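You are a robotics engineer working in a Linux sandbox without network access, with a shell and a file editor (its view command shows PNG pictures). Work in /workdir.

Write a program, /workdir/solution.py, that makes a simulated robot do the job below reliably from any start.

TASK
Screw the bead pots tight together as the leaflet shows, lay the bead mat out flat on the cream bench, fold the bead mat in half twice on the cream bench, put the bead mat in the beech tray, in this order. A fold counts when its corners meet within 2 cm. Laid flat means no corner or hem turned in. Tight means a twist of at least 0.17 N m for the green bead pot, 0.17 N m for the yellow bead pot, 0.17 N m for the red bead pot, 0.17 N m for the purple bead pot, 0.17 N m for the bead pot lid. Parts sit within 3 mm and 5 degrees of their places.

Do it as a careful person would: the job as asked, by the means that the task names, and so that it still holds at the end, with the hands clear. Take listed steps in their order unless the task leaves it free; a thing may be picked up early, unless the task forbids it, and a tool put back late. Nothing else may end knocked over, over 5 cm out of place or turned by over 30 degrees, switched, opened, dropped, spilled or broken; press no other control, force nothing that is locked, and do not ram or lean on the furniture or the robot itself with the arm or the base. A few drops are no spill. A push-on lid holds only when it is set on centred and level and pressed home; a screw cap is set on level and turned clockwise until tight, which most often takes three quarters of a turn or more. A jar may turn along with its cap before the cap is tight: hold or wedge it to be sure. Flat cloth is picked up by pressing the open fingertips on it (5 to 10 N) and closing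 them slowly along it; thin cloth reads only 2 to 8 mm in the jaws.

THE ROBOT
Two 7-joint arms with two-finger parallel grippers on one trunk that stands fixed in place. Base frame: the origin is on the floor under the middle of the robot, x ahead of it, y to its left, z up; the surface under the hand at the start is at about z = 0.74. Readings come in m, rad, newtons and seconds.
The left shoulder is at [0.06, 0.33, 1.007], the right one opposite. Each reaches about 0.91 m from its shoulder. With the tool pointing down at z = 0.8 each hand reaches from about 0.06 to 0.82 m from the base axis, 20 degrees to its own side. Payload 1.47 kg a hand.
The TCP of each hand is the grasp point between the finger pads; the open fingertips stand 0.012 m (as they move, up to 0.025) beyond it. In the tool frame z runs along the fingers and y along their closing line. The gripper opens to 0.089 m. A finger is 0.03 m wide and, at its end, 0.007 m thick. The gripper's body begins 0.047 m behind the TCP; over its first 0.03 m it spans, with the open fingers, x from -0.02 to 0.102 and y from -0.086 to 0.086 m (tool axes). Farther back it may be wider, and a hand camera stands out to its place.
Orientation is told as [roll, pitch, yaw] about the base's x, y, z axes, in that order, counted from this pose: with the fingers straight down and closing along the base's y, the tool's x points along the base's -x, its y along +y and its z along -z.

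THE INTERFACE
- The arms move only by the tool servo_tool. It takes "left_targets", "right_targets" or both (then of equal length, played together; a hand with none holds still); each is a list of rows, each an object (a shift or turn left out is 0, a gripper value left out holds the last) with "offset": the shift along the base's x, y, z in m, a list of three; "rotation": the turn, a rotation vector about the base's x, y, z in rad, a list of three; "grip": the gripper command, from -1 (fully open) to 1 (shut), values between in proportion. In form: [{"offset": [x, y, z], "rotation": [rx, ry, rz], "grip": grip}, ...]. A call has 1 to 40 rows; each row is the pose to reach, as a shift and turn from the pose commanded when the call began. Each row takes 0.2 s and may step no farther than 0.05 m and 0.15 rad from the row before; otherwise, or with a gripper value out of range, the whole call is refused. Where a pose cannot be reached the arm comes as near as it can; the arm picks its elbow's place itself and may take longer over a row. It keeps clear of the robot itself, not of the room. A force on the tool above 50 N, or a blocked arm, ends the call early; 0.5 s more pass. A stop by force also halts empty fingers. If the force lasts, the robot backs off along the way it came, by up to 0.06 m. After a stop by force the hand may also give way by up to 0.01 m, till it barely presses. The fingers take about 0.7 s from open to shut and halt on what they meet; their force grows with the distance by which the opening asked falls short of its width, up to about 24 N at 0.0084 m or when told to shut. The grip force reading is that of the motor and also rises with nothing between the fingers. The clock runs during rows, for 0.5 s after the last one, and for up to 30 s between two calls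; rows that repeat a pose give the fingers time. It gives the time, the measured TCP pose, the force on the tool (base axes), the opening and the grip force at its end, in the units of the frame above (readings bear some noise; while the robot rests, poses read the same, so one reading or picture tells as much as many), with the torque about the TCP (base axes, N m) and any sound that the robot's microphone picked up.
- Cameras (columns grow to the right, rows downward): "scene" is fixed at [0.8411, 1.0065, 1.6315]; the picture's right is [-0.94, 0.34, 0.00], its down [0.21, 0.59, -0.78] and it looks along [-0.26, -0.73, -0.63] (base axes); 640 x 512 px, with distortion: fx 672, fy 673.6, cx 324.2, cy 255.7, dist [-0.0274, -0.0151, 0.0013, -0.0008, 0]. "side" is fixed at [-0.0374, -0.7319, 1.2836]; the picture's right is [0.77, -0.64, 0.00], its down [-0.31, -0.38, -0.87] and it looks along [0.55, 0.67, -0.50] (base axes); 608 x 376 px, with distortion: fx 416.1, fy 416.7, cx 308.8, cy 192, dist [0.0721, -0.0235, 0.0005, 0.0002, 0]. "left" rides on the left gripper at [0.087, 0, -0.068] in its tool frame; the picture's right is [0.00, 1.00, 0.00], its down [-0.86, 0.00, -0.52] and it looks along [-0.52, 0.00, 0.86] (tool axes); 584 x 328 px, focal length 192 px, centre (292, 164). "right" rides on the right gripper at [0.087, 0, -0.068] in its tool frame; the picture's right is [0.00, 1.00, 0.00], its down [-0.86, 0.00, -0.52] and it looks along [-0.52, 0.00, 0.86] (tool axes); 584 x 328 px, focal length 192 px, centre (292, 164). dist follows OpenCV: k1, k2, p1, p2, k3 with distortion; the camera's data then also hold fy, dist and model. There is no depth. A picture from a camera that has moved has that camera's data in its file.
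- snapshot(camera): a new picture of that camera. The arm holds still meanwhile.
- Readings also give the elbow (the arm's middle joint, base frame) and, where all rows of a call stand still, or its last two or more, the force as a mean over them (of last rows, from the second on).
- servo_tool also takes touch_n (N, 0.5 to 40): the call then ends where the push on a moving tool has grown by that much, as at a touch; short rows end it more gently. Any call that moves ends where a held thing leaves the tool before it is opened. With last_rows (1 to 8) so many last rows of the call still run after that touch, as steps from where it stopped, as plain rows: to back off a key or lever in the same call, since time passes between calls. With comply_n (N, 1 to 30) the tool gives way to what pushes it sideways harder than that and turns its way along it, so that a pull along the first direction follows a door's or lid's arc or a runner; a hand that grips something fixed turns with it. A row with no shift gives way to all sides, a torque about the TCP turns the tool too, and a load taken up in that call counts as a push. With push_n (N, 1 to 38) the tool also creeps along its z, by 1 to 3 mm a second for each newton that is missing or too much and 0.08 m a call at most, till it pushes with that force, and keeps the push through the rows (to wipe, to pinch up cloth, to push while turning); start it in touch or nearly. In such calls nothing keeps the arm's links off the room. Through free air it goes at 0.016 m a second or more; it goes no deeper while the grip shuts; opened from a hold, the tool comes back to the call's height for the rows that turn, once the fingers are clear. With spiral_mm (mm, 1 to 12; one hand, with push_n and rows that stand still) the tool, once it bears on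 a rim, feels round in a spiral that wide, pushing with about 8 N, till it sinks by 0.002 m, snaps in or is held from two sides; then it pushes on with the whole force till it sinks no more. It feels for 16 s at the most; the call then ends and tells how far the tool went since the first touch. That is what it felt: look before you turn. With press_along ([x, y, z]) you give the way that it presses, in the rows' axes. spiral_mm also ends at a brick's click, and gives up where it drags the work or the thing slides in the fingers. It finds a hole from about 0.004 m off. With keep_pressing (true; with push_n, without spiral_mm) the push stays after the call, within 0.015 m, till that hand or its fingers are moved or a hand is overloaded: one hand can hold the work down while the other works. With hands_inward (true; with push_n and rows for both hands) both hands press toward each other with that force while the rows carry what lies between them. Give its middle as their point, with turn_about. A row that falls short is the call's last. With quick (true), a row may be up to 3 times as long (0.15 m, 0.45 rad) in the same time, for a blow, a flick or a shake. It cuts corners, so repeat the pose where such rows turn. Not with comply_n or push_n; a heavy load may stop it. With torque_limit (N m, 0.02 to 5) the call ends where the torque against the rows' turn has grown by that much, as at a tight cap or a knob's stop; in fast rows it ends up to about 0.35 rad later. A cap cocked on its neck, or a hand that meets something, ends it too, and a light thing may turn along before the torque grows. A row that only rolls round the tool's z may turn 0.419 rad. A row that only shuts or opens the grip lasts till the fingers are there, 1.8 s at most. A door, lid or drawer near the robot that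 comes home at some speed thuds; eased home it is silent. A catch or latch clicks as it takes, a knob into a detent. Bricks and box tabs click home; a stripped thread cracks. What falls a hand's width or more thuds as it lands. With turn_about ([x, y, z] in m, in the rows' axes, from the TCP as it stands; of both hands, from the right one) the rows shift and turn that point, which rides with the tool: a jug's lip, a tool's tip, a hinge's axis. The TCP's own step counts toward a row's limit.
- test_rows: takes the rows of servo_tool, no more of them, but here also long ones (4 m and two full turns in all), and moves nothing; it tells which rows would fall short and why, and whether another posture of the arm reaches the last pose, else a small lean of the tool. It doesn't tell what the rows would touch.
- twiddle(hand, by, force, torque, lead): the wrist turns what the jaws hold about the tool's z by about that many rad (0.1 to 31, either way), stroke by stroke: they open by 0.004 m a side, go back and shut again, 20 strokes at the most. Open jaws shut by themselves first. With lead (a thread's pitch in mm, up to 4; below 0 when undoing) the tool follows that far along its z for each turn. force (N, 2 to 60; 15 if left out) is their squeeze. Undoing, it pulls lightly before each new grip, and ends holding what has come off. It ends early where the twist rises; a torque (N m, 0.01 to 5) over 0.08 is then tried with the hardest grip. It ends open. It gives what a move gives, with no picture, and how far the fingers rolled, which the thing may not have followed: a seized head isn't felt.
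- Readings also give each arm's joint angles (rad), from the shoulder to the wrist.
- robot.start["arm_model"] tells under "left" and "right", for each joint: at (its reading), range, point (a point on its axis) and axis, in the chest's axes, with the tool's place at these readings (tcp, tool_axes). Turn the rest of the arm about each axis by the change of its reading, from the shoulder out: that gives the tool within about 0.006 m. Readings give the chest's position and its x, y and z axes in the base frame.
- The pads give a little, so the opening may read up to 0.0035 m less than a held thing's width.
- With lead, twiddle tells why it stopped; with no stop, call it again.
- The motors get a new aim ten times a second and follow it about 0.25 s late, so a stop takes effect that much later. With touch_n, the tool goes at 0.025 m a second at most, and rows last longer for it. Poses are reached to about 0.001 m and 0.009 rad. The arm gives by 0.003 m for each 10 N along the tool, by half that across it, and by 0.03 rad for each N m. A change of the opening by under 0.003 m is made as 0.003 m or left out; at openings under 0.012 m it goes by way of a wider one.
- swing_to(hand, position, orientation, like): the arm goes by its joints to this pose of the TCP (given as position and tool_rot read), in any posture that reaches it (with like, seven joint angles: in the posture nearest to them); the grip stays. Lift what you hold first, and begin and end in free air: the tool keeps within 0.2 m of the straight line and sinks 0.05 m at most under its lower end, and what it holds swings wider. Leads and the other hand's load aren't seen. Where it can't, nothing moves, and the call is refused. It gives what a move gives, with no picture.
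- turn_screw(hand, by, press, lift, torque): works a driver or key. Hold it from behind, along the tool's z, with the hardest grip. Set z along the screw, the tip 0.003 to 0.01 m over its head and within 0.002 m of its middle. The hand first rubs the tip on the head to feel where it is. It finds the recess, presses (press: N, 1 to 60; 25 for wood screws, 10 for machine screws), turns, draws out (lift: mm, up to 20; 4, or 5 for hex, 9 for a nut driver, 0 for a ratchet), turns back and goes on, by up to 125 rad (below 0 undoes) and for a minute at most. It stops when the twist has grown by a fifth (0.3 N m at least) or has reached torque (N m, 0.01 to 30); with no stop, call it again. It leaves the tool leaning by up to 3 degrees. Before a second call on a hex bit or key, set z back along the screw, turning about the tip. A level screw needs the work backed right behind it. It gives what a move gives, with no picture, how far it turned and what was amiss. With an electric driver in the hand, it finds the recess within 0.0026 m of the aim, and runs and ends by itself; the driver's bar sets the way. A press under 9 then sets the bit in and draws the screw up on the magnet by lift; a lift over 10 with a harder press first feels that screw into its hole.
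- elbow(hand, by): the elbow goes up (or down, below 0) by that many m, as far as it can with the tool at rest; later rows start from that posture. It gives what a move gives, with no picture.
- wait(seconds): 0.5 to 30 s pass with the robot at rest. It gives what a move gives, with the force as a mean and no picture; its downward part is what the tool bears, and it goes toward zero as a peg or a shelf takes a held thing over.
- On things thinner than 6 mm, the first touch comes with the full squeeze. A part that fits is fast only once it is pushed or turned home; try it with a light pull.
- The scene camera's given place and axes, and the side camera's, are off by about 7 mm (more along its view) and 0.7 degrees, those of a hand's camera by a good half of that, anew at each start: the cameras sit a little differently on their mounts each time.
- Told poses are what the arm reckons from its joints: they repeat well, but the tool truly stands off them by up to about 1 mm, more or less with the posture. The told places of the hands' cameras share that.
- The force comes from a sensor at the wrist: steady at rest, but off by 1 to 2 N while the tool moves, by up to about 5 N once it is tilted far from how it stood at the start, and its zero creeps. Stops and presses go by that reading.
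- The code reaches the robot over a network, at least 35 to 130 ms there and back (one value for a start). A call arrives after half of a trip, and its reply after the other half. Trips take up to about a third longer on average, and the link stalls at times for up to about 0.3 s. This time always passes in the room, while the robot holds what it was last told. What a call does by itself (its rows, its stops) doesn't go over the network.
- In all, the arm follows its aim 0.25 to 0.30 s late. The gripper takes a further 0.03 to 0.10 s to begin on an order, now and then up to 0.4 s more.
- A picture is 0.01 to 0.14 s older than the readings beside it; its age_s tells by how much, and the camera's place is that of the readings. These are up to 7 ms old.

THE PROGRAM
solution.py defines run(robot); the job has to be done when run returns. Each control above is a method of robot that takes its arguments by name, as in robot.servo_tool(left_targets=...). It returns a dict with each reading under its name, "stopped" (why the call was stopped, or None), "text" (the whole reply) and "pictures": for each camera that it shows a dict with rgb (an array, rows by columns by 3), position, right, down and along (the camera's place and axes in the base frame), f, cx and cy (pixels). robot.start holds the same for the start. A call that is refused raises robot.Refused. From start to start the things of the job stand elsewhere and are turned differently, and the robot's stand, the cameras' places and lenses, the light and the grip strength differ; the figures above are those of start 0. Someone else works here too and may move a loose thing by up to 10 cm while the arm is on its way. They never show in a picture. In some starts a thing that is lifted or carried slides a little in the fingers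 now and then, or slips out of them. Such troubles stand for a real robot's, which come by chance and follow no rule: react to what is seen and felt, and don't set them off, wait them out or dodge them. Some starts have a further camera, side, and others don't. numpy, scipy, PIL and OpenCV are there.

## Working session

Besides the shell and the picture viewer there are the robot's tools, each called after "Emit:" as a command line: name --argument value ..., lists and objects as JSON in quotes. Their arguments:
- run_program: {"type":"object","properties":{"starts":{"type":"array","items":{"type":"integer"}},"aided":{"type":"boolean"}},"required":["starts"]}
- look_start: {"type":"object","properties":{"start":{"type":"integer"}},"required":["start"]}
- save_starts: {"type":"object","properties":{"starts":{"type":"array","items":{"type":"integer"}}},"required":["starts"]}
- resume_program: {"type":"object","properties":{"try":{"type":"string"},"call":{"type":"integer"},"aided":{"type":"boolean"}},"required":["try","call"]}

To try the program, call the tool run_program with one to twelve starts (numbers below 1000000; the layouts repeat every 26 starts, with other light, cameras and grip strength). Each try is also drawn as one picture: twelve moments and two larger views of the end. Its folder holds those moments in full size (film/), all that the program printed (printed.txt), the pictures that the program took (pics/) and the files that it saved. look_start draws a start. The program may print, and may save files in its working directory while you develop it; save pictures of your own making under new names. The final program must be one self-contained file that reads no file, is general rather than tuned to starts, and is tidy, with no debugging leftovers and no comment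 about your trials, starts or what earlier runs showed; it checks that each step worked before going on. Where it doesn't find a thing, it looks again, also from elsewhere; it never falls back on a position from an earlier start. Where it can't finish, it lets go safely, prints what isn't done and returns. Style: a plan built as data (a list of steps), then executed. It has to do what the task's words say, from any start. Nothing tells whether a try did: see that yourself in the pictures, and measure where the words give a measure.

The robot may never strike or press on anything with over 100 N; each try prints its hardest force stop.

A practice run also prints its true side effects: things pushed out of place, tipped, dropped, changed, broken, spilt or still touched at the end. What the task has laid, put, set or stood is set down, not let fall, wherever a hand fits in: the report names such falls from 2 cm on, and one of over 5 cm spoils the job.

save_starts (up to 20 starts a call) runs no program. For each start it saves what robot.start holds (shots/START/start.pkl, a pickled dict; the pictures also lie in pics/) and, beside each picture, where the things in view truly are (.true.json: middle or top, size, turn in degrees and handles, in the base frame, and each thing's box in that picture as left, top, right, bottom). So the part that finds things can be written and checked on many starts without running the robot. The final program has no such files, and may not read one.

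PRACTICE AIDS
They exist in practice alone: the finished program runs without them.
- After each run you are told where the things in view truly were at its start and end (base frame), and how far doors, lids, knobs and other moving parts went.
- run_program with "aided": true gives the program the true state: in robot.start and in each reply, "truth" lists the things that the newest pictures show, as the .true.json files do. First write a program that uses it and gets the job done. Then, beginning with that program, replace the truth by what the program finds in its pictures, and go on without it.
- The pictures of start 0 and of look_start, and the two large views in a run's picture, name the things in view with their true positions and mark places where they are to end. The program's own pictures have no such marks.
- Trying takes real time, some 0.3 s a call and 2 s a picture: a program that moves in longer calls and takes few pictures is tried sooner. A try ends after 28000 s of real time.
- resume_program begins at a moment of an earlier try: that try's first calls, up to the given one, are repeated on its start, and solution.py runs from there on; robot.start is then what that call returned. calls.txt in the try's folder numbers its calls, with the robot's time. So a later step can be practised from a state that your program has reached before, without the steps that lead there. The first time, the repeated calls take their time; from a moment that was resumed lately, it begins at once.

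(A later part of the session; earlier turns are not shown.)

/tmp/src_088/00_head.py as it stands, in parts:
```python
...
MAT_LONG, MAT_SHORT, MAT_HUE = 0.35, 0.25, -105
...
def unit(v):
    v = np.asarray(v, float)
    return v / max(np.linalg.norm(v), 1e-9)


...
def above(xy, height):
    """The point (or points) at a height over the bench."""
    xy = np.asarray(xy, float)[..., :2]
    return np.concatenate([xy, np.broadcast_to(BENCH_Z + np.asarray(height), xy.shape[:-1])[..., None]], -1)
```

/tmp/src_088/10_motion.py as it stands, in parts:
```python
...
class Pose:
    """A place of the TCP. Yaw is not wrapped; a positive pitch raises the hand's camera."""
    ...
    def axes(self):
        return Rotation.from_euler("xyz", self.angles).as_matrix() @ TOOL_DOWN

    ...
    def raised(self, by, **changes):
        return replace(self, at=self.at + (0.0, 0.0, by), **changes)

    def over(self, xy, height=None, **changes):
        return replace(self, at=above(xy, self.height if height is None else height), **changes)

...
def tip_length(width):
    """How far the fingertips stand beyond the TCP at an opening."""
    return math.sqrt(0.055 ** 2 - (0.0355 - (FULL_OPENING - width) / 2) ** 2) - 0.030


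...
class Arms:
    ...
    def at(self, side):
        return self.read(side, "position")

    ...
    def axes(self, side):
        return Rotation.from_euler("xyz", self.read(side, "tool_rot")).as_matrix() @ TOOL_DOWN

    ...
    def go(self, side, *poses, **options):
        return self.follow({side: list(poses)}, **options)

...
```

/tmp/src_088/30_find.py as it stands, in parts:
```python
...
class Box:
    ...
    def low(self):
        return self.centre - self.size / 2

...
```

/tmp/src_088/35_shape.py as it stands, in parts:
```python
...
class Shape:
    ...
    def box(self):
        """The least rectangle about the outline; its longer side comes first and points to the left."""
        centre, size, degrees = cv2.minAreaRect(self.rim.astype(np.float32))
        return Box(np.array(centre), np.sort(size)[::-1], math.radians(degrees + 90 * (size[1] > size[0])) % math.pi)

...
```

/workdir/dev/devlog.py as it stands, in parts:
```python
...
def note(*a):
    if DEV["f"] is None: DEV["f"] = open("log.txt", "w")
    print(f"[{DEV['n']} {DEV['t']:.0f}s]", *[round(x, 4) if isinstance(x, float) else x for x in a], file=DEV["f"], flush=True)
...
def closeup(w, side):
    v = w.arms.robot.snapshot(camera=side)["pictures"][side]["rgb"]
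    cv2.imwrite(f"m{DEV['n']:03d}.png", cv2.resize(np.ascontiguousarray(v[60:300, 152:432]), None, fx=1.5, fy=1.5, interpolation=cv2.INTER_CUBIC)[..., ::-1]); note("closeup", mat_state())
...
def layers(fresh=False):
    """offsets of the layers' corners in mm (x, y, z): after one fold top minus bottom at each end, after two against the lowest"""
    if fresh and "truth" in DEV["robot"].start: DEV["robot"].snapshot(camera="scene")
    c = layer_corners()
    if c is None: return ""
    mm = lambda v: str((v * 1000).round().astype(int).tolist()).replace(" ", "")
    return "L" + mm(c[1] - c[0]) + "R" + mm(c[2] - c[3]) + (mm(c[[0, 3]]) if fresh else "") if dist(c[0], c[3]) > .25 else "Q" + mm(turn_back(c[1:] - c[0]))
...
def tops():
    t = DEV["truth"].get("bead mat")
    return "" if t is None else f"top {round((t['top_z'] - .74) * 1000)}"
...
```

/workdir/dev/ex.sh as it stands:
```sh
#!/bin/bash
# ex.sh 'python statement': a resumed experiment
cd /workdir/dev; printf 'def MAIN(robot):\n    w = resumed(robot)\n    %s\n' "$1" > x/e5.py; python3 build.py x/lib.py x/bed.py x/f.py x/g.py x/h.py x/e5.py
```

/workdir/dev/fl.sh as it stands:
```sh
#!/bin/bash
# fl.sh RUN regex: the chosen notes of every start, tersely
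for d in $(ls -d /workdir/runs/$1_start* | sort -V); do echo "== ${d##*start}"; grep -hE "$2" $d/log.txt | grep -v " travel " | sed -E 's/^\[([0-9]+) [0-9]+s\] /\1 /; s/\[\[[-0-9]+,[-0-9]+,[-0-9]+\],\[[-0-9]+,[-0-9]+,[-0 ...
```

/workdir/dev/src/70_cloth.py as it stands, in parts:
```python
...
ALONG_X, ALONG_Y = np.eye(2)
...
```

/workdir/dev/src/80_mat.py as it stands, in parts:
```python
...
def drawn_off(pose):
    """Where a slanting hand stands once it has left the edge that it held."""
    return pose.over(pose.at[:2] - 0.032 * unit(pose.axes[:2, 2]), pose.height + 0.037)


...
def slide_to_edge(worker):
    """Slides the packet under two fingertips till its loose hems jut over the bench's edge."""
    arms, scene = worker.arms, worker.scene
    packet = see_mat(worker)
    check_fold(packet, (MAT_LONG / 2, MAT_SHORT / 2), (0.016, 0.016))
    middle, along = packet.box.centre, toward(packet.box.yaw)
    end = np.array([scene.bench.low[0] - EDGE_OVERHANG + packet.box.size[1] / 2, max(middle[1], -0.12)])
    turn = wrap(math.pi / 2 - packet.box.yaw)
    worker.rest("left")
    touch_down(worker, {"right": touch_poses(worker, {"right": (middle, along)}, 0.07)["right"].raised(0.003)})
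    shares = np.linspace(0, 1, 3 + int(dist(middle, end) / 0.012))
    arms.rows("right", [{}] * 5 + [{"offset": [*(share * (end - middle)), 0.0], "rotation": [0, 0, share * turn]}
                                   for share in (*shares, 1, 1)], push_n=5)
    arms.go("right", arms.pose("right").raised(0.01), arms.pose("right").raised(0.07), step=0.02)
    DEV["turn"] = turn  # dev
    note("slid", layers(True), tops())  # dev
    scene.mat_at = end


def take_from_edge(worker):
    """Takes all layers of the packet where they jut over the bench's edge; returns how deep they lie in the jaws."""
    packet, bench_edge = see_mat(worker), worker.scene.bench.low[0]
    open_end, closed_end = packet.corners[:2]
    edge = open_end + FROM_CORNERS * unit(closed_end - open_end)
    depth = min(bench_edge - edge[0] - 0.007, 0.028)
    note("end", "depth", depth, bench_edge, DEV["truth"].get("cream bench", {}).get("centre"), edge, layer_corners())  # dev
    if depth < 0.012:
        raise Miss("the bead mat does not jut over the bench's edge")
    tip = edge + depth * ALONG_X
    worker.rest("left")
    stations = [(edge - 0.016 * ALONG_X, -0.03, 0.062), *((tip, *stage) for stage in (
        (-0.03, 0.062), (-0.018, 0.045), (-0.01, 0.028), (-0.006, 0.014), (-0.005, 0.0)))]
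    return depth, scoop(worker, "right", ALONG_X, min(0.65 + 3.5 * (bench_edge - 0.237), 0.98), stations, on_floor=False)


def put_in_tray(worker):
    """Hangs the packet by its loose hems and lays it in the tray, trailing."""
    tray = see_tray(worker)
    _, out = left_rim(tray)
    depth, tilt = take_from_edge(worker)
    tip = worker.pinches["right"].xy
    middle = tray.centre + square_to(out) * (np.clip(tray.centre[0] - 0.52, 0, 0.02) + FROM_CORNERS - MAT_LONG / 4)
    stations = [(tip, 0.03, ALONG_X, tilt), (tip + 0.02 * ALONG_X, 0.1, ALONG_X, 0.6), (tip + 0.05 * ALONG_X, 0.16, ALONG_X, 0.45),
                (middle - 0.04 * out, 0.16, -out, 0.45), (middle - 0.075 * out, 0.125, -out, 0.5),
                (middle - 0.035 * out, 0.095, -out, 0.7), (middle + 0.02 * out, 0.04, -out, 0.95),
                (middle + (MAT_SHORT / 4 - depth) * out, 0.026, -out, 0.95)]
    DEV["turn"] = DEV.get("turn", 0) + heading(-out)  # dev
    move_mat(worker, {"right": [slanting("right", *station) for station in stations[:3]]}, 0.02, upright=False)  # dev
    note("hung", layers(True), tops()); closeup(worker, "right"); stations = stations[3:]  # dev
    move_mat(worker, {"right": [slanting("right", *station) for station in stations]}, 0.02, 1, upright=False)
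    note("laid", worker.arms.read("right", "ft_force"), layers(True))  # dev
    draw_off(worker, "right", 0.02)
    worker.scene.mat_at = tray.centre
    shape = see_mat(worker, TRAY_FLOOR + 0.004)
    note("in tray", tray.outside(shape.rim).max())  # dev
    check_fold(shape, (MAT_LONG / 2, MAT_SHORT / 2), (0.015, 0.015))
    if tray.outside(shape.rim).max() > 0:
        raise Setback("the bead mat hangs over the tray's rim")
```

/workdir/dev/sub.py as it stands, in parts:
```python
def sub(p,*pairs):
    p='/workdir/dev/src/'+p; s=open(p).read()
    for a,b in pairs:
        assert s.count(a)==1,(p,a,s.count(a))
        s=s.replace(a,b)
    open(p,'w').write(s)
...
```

View /workdir/view/s.png

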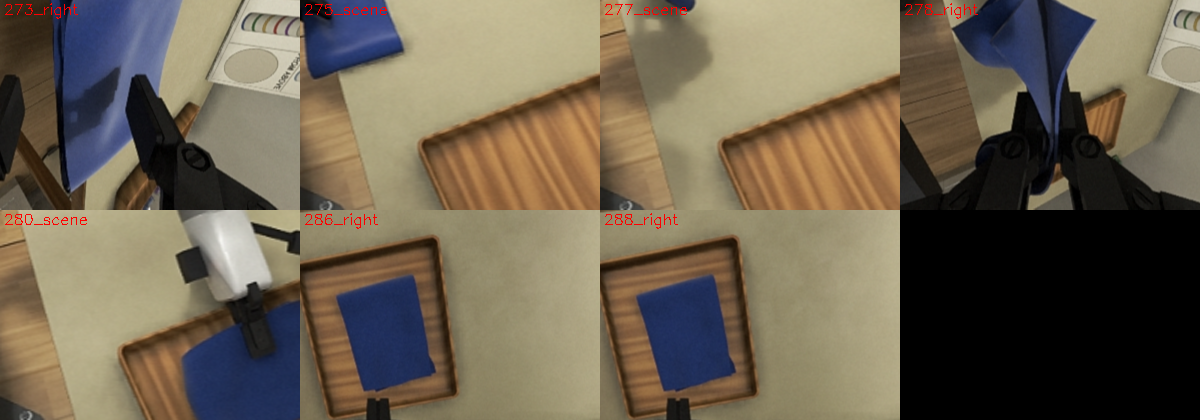

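```bash
cd /workdir/dev; cat > /tmp/e.py <<'EOF'
from sub import *
sub('80_mat.py', ('''    return pose.over(pose.at[:2] - 0.032 * unit(pose.axes[:2, 2]), pose.height + 0.037)
''', '''    return pose.over(pose.at[:2] - 0.036 * unit(pose.axes[:2, 2]), pose.height + 0.028)
'''),
 ('''(middle + 0.02 * out, 0.04, -out, 0.95),
                (middle + (MAT_SHORT / 4 - depth) * out, 0.026, -out, 0.95)]''', '''(middle + 0.02 * out, 0.042, -out, 0.84),
                (middle + (MAT_SHORT / 4 - depth + 0.005) * out, 0.029, -out, 0.84)]'''),
 ('min(0.65 + 3.5 * (bench_edge - 0.237), 0.98)', 'min(0.6 + 3.2 * (bench_edge - 0.237), 0.98)'),
 ('''    note("slid", layers(True), tops())  # dev
''', '''    note("slid", layers(True), tops())  # dev
    corner = np.array([scene.bench.low[0] - 0.03, end[1] + packet.box.size[0] / 2 - 0.02])
    pose = Pose(above(corner, tip_length(0)), -math.pi / 2, width=0.0)
    arms.go("right", pose.raised(0.06), pose.raised(0.025), step=0.03)
    arms.go("right", pose.raised(-0.026), step=0.01, settle=3)
    note("bent", layers(True)); closeup(worker, "right")  # dev
    arms.go("right", pose.over(corner - 0.02 * ALONG_X).raised(-0.026), pose.over(corner - 0.025 * ALONG_X).raised(0.08), step=0.02)
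    note("bent", layers(True), tops())  # dev
'''))
EOF
PYTHONPATH=. python3 /tmp/e.py; ./ex.sh 'calibrated(w,"080_start11"); match_order([[-4,2,2],[0,-1,3],[4,-3,19]]); slide_to_edge(w); put_in_tray(w)'; python3 ck.py; python3 acts.py 088 | cut -c1-330
```

```text
undefined set()
088 2 |135: 34D 29D!b 29D 48D 55H 95s 98=OK@557
088 3 |105: 28D 46D 56H 65H!s 42D 28D 53H 48D
088 5 |108: 24D 55H 94H 86C 75H 98=OK@382
088 6 |112: 29D 36D 52H 70H 99s 101=OK@388 |505: 23D 62D
088 8 |104: 28D 54H 90s 100=OK@264 |361: 26D 51H 91s 100=OK@528 |630: 28D
088 13 |128: 23D 48H 96H 100s 100=OK@342
088 16 |112: 23D 52H 92C 68D 51H 52D 38H 82H 88s
088 17 |104: 28D 49H 88s 101=OK@278
088 19 |115: 31D 61H 93C 76H 100H 101C 77H 102=OK@439 |540: 31D!s 44D
088 20 |111: 24D 27H 51H 83C 86H 86H 94C 100H 96H 100C 75H 93H
088 23 |122: 31D 57H 96C 84H 74H 82C 65D 43H 84H 94s 98C
088 25 |108: 26D 57H 82H 86s 92s 93C 79H 95s 98s 100=OK@444 |584: 29F 28D
```

Emit:
resume_program --try "083_start11" --call 197 --aided true

```text
start 11: the program ran to its end; ended at 466 s after 51 calls; force stops 0; side effects: none; picture: runs/092_start11/film.png
truly, at the start (base frame, m): blue bead pot middle [0.634, -0.041, 0.756], turned 82.0 degrees; green bead pot middle [0.413, -0.046, 0.756], turned -60.0 degrees; yellow bead pot middle [0.555, 0.132, 0.756], turned -67.0 degrees; red bead pot middle [0.584, 0.042, 0.756], turned 88.0 degrees; purple bead pot middle [0.526, -0.113, 0.756], turned 71.0 degrees; bead pot lid middle [0.619, 0.237, 0.747], turned -8.0 degrees; bead mat middle [0.47, 0.307, 0.758], its own corners [[0.419, 0.42, 0.754], [0.502, 0.33, 0.75], [0.48, 0.265, 0.771], [0.494, 0.382, 0.741]], 26% lying open; cream bench top [0.587, -0.04, 0.74], turned -90.0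 degrees; beech tray top [0.48, -0.381, 0.745], turned -86.0 degrees; beech tray middle [0.48, -0.381, 0.752], turned -86.0 degrees; bead pot leaflet middle [0.781, -0.04, 0.873], turned -90.0 degrees
truly, at the end (base frame, m): blue bead pot middle [0.533, -0.63, 0.756], turned 10.0 degrees; green bead pot middle [0.658, -0.626, 0.756], turned -45.0 degrees; yellow bead pot middle [0.694, 0.525, 0.756], turned -43.0 degrees; red bead pot middle [0.633, 0.526, 0.756], turned 93.0 degrees; purple bead pot middle [0.597, -0.626, 0.756], turned 70.0 degrees; bead pot lid middle [0.571, 0.527, 0.747], turned -51.0 degrees; bead mat middle [0.482, -0.33, 0.758], its own corners [[0.561, -0.328, 0.746], [0.544, -0.274, 0.746], [0.546, -0.268, 0.751], [0.56, -0.339, 0.746]], 19% lying open; cream bench top [0.587, -0.04, 0.74], turned -90.0 degrees; beech tray top [0.48, -0.382, 0.745], turned -86.0 degrees; beech tray middle [0.48, -0.382, 0.752], turned -86.0 degrees; bead pot leaflet middle [0.781, -0.04, 0.873], turned -90.0 degrees
<run_path>.Setback: the corners of the fold do not meet
```

```bash
cd /workdir/dev; ./fl.sh 092 'folded\?|scooped|SETBACK|slid|bent|hung|end depth|laid \[|in tray| ! ' 200
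```

```text
== 11
9 folded? [5.2 7.8] 1 0.266 5 Q[[-4,2,2],[0,-1,3],[4,-3,19]] GAP 20
16 slid Q[[-4,2,0],[-1,-1,4],[-3,-2,18]] top 14
19 bent Q[[-1,3,-2],[-3,-2,0],[-5,-1,2]]
22 bent Q[[-2,3,-1],[-8,-1,3],[-20,-5,16]] top 15
24 ! elbow None ['right hand out of reach,approached as far as the arm can: row 1']
31 end depth 0.0145 0.287 None [ 0.2655 -0.0173] [[ 0.263 0.047 -0.03 ]
38 scooped right 0 0.0127 [-10. -1. 6.] Q[[-7,2,0],[-16,-5,1],[-22,-6,4]] rim -326/-21 -324/-21 -320/-17 -321/-20
40 hung Q[[-2,-8,3],[0,-13,6],[7,-31,20]] top 187
43 laid [-0.5 -0.6 -0.6] Q[[-9,1,0],[-19,-2,1],[-43,-16,10]]
49 in tray -0.0059
49 folded? [ 0.5 -16.7] -33 0.185 24 Q[[-11,1,0],[-65,-15,0],[-71,-13,5]] GAP 73
```

```bash
cd /workdir/dev; wc -l src/*.py; cat src/90_plan.py; cat x/mix.py; cat devlog.py
```

```text
    79 src/00_head.py
   239 src/10_motion.py
   141 src/20_view.py
   252 src/30_find.py
   111 src/35_shape.py
   124 src/40_scene.py
   200 src/50_worker.py
   367 src/60_pots.py
   273 src/70_cloth.py
   504 src/80_mat.py
    69 src/90_plan.py
  2359 total
# ---------------------------------------------------------------- the plan

@dataclass(frozen=True)
class Step:
    """What is done, by which action, and the action to go back to after a setback."""
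    words: str
    action: object
    arguments: tuple = ()
    back_to: object = None


PLAN = [
    Step("find the things on the bench", survey),
    Step(f"stand the {BLUE.name} in the open", stand_base),
    *(Step(f"screw on the {part.name}", screw_on, (part,)) for part in TOWER[1:]),
    Step("tighten the tower and stand it aside", tighten),
    Step("lay the bead mat out flat", lay_flat),
    Step("fold the bead mat once", fold_lengthwise, back_to=lay_flat),
    Step("fold the bead mat again", fold_across, back_to=lay_flat),
    Step("slide the bead mat to the bench's edge", slide_to_edge, back_to=lay_flat),
    Step("put the bead mat in the tray", put_in_tray, back_to=lay_flat),
]
SETBACKS = 6


def carry_out(worker, undone):
    """Works off a list of steps, which is kept up to date."""
    setbacks, missed = 0, False
    while undone:
        step = undone[0]
        note("STEP", step.words)  # dev
        try:
            step.action(worker, *step.arguments)
            del undone[0]
            missed = False
        except Setback as setback:
            setbacks += 1
            note("SETBACK", setback)  # dev
            if step.back_to is None or setbacks > SETBACKS:
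                raise
            abandon_mat(worker)
            if isinstance(setback, Miss) and not missed:
                print(f"Trying again: {setback}.")
                missed = True
            else:
                print(f"Laying the bead mat out again: {setback}.")
                undone[:] = PLAN[[earlier.action for earlier in PLAN].index(step.back_to):]


def stand_clear(worker):
    """Sets down whatever the hands still hold and lifts them clear."""
    arms = worker.arms
    for side in SIDES:
        if holds(worker, side):
            arms.go(side, arms.pose(side).over(arms.at(side), worker.hang[side] - 0.01), step=0.005, touch_n=3)
            let_go(worker, side)
    abandon_mat(worker)


def run(robot):
    worker, undone = Worker(robot), list(PLAN)
    try:
        carry_out(worker, undone)
        print("The job is done.")
    except (Trouble, robot.Refused) as trouble:
        note("TROUBLE", trouble)  # dev
        print(f"Stopped: {trouble}. Not done: " + "; ".join(step.words for step in undone) + ".")
        with contextlib.suppress(Trouble, robot.Refused):
            stand_clear(worker)
def MAIN(robot):
    DEV["cap"] = 640
    w = bed(robot)
    while True:
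        carry_out(w, PLAN[-5:])
        if DEV["t"] > 380: break
import time, traceback, pickle, sys
np.set_printoptions(precision=4, suppress=True, linewidth=200)
DEV = {"truth": {}, "t": 0.0, "n": 0, "robot": None, "f": None, "pic": 0}
def note(*a):
    if DEV["f"] is None: DEV["f"] = open("log.txt", "w")
    print(f"[{DEV['n']} {DEV['t']:.0f}s]", *[round(x, 4) if isinstance(x, float) else x for x in a], file=DEV["f"], flush=True)
def off(part, xy):
    t = DEV["truth"].get(part.name)
    return None if t is None or xy is None else ("err", ((np.array(xy) - t["centre"][:2]) * 1000).round(1).tolist())
def state():
    if "truth" not in DEV["robot"].start: return ""
    DEV["robot"].snapshot(camera="left"); DEV["robot"].snapshot(camera="right")
    T = [DEV["truth"].get(p.name) for p in TOWER]; b = T[0]
    on = [t for t in T if t and dist(t["centre"][:2], b["centre"][:2]) < .03]
    return (f"B{[round(v * 1000) for v in np.subtract(b['centre'], (0, 0, .74))]}/{b['tilt']:.0f} ".replace(", ", ",") +
            " ".join(f"{(u['centre'][2] - l['centre'][2]) * 1000:.0f}:{(l['yaw'] - u['yaw']) % 360:.0f}" for l, u in zip(on, on[1:])) +
            f" top{((np.array(on[-1]['centre']) - b['centre'])[:2] * 1000).round().astype(int).tolist()}/{on[-1]['tilt']:.0f}")
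class Proxy:
    def __init__(self, robot): self.r = robot; self.start = robot.start; self.Refused = robot.Refused; self.keep(robot.start)
    def keep(self, r):
        for t in r.get("truth", []):
            if "centre" in t: DEV["truth"][t["name"]] = t
        DEV["t"] = r.get("time_s", DEV["t"])
    def __getattr__(self, name):
        def f(**k):
            if DEV["t"] > DEV.get("cap", 1150): raise RuntimeError("dev time cap")
            r = getattr(self.r, name)(**k); DEV["n"] += 1; self.keep(r)
            if r.get("stopped") and "force on the tool changed" not in r["stopped"] and "torque" not in r["stopped"] or "out of reach" in r["text"]:
                note("  !", name, r.get("stopped"), [l for l in r["text"].splitlines() if "out of reach" in l])
            for l in r["text"].splitlines():
                if "sound" in l.lower() or "heard" in l.lower(): note("  ~", l)
            return r
        return f
_run = run
def run(robot):
    DEV["robot"] = Proxy(robot)
    try: MAIN(DEV["robot"])
    except Exception:
        note(traceback.format_exc()[-400:]); print(traceback.format_exc().splitlines()[-1])
    DEV["cap"] = 1e9
    note("END", state(), mat_state(), "GAP", gaps(), "cpu", time.process_time())
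MAIN = _run
def mat_truth():
    t = DEV["truth"].get("bead mat")
    return None if t is None else np.array(t["own_corners"]) - (0, 0, .74)
def mat_state(fresh=False):
    if "truth" not in DEV["robot"].start: return ""
    if fresh: DEV["robot"].snapshot(camera="scene")
    t = DEV["truth"].get("bead mat"); c = mat_truth()
    d = lambda i, j: round(dist(c[i], c[j]) * 1000)
    return f"open {t['lies_open']} top {round((t['top_z'] - .74) * 1000)} d01,23,03,12,02,13 {[d(0,1), d(2,3), d(0,3), d(1,2), d(0,2), d(1,3)]} " + str((c * 1000).round().astype(int).tolist()).replace(" ", "")
def show(worker, views, shape, tag=None):
    c = shape.centre if shape.found else np.array([.45, 0]); g = Grid.around(c, (.18, .24), .0012)
    im = np.dstack([fused(views[:1], g, lambda v: v.rgb[..., k])[0] for k in range(3)]); seen = views[0].sample(views[0].clear, above(g.points, 0.)) > .9
    im[~seen] = np.dstack([fused(views, g, lambda v: v.rgb[..., k])[0] for k in range(3)])[~seen]
    im = np.ascontiguousarray((255 * (im / 255).clip(0, 1) ** .75).astype(np.uint8)); px = lambda p: tuple(((np.array(p)[:2] - g.low) / g.cell)[::-1].round().astype(int).tolist())
    for p in shape.rim[::4]: cv2.circle(im, px(p), 0, (255, 255, 255), -1)
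    for t in shape.tips(): cv2.circle(im, px(t.xy), 5, (0, 0, 0), 1)
    if mat_truth() is not None:
        for q, col in zip(mat_truth(), [(255, 0, 0), (0, 255, 0), (255, 255, 0), (255, 0, 255)]): cv2.circle(im, px(q), 2, col, -1)
    cv2.imwrite(f"m{DEV['n']:03d}.png", im[::-1, ::-1, ::-1])
    g = Grid.around(c, (.2, .3), .002); P = above(g.points, .002)
    np.savez_compressed(f"o{DEV['n']:03d}.npz", low=g.low, truth=mat_truth() if mat_truth() is not None else np.zeros((4, 3)), origins=[v.origin for v in views],
        maps=[np.where(v.sample(v.clear, P) > .99, np.clip(v.sample(mat_share(v), P), 0, 2) * 100, 255).astype(np.uint8) for v in views])
    note("mat", "area", round(shape.share, 3), shape.whole, mat_state())
def bare_worker(robot):
    """a worker for resumed experiments: the scene from the truth"""
    class R: pass
    start = dict(robot.start); start["pictures"] = {s: robot.snapshot(camera=s)["pictures"][s] for s in SIDES}; robot.start = start
    w = Worker(robot); r = robot.snapshot(camera="scene"); T = {t["name"] + "/top" * ("top" in t): t for t in r["truth"]}
    T.update(DEV["truth"]); T.setdefault("beech tray", {"centre": [.418, -.386], "yaw": -90})
    b = Box(np.array(T["cream bench/top"]["top"][:2]), BENCH_SIZE); t = T["beech tray"]
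    w.scene = Scene(b, Box(np.array([b.low[0] + .388 + LEAFLET_DEPTH / 2, b.centre[1]]), np.array([LEAFLET_DEPTH, LEAFLET_WIDTH])),
                    Box(np.array(t["centre"][:2]), TRAY_SIZE, math.radians(t["yaw"] + 90)))
    if BLUE.name in T and LID.name in T and dist(T[BLUE.name]["centre"][:2], T[LID.name]["centre"][:2]) < .02:
        w.scene.stack = list(TOWER); w.scene.places[BLUE] = np.array(T[BLUE.name]["centre"][:2])
    w.scene.mat_at = np.array(T['bead mat']['centre'][:2])
    return w
def show_notch(view, notch):
    g2 = Grid.around(notch, (.09, .12), .0006); L = view.sample(view.light, above(g2.points, .003))
    im = np.clip(128 + (ndimage.gaussian_filter(L, 1) - ndimage.gaussian_filter(L, 8)) * 1200, 0, 255).astype(np.uint8)
    cv2.imwrite(f"m{DEV['n']:03d}.png", np.dstack([im] * 3)[::-1, ::-1])
def gaps():
    c = mat_truth()
    if c is None: return None
    D = [[dist(a, b) for b in c] for a in c]
    return round(1000 * (max(D[0][3], D[1][2]) if D[0][1] > .25 and D[2][3] > .25 else np.max(D)))
def closeup(w, side):
    v = w.arms.robot.snapshot(camera=side)["pictures"][side]["rgb"]
    cv2.imwrite(f"m{DEV['n']:03d}.png", cv2.resize(np.ascontiguousarray(v[60:300, 152:432]), None, fx=1.5, fy=1.5, interpolation=cv2.INTER_CUBIC)[..., ::-1]); note("closeup", mat_state())
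def name_layers(*places):
    c = mat_truth()
    if c is not None: DEV["order"] = [int(np.argmin(np.linalg.norm(c[:, :2] - p, axis=1))) for p in places]
def layer_corners():
    c = mat_truth()
    return None if c is None or "order" not in DEV else c[DEV["order"]]
def layers(fresh=False):
    """offsets of the layers' corners in mm (x, y, z): after one fold top minus bottom at each end, after two against the lowest"""
    if fresh and "truth" in DEV["robot"].start: DEV["robot"].snapshot(camera="scene")
    c = layer_corners()
    if c is None: return ""
    mm = lambda v: str((v * 1000).round().astype(int).tolist()).replace(" ", "")
    return "L" + mm(c[1] - c[0]) + "R" + mm(c[2] - c[3]) + (mm(c[[0, 3]]) if fresh else "") if dist(c[0], c[3]) > .25 else "Q" + mm(turn_back(c[1:] - c[0]))
def keep_views(w, tag, views, floor):
    c = layer_corners()
    pickle.dump(dict(views=[(v.rgb.astype(np.uint8), v.origin, v.frame, v.camera.focal, v.camera.centre, v.camera.lens, v.camera.mount.copy(), v.camera.bench_chroma) for v in views],
                     corners=c, floor=floor, tray=(w.scene.tray.centre, w.scene.tray.yaw)), open(f"v{DEV['n']:03d}_{tag}.pkl", "wb"))
def true_flanks(w):
    if "truth" not in DEV["robot"].start: return ""
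    DEV["robot"].snapshot(camera="scene"); c = layer_corners()[:, :2]; across = unit(c[1] + c[2] - c[0] - c[3])
    return [round(1000 * float((2 * w.arms.at(s)[:2] - c[i] - c[j]) @ across)) for s, i, j in (("left", 0, 1), ("right", 3, 2))]
def tops():
    t = DEV["truth"].get("bead mat")
    return "" if t is None else f"top {round((t['top_z'] - .74) * 1000)}"
def turn_back(v):
    a = DEV.get("turn", 0.0); R = np.array([[math.cos(a), math.sin(a), 0], [-math.sin(a), math.cos(a), 0], [0, 0, 1]])
    return v @ R.T
def on_rim(w):
    """overhang and height of the right end's bottom and top corner"""
    c = layer_corners()
    if c is None: return ""
    rim, out = left_rim(w.scene.tray)
    if dist(c[0], c[3]) < .25: return "rim " + " ".join("%d/%d" % (1000 * (rim - c[k, :2]) @ out, 1000 * c[k, 2]) for k in (1, 0, 3, 2))
    return "rim b%d/%d t%d/%d" % tuple(np.round([1000 * v for k in ((3, 2) if c[3, 1] < c[0, 1] else (0, 1)) for v in ((rim - c[k, :2]) @ out, c[k, 2])]))
def true_left():
    c = layer_corners()
    if c is None: return ""
    return "left " + str((c[:2] * 1000).round().astype(int).tolist()).replace(" ", "")
```

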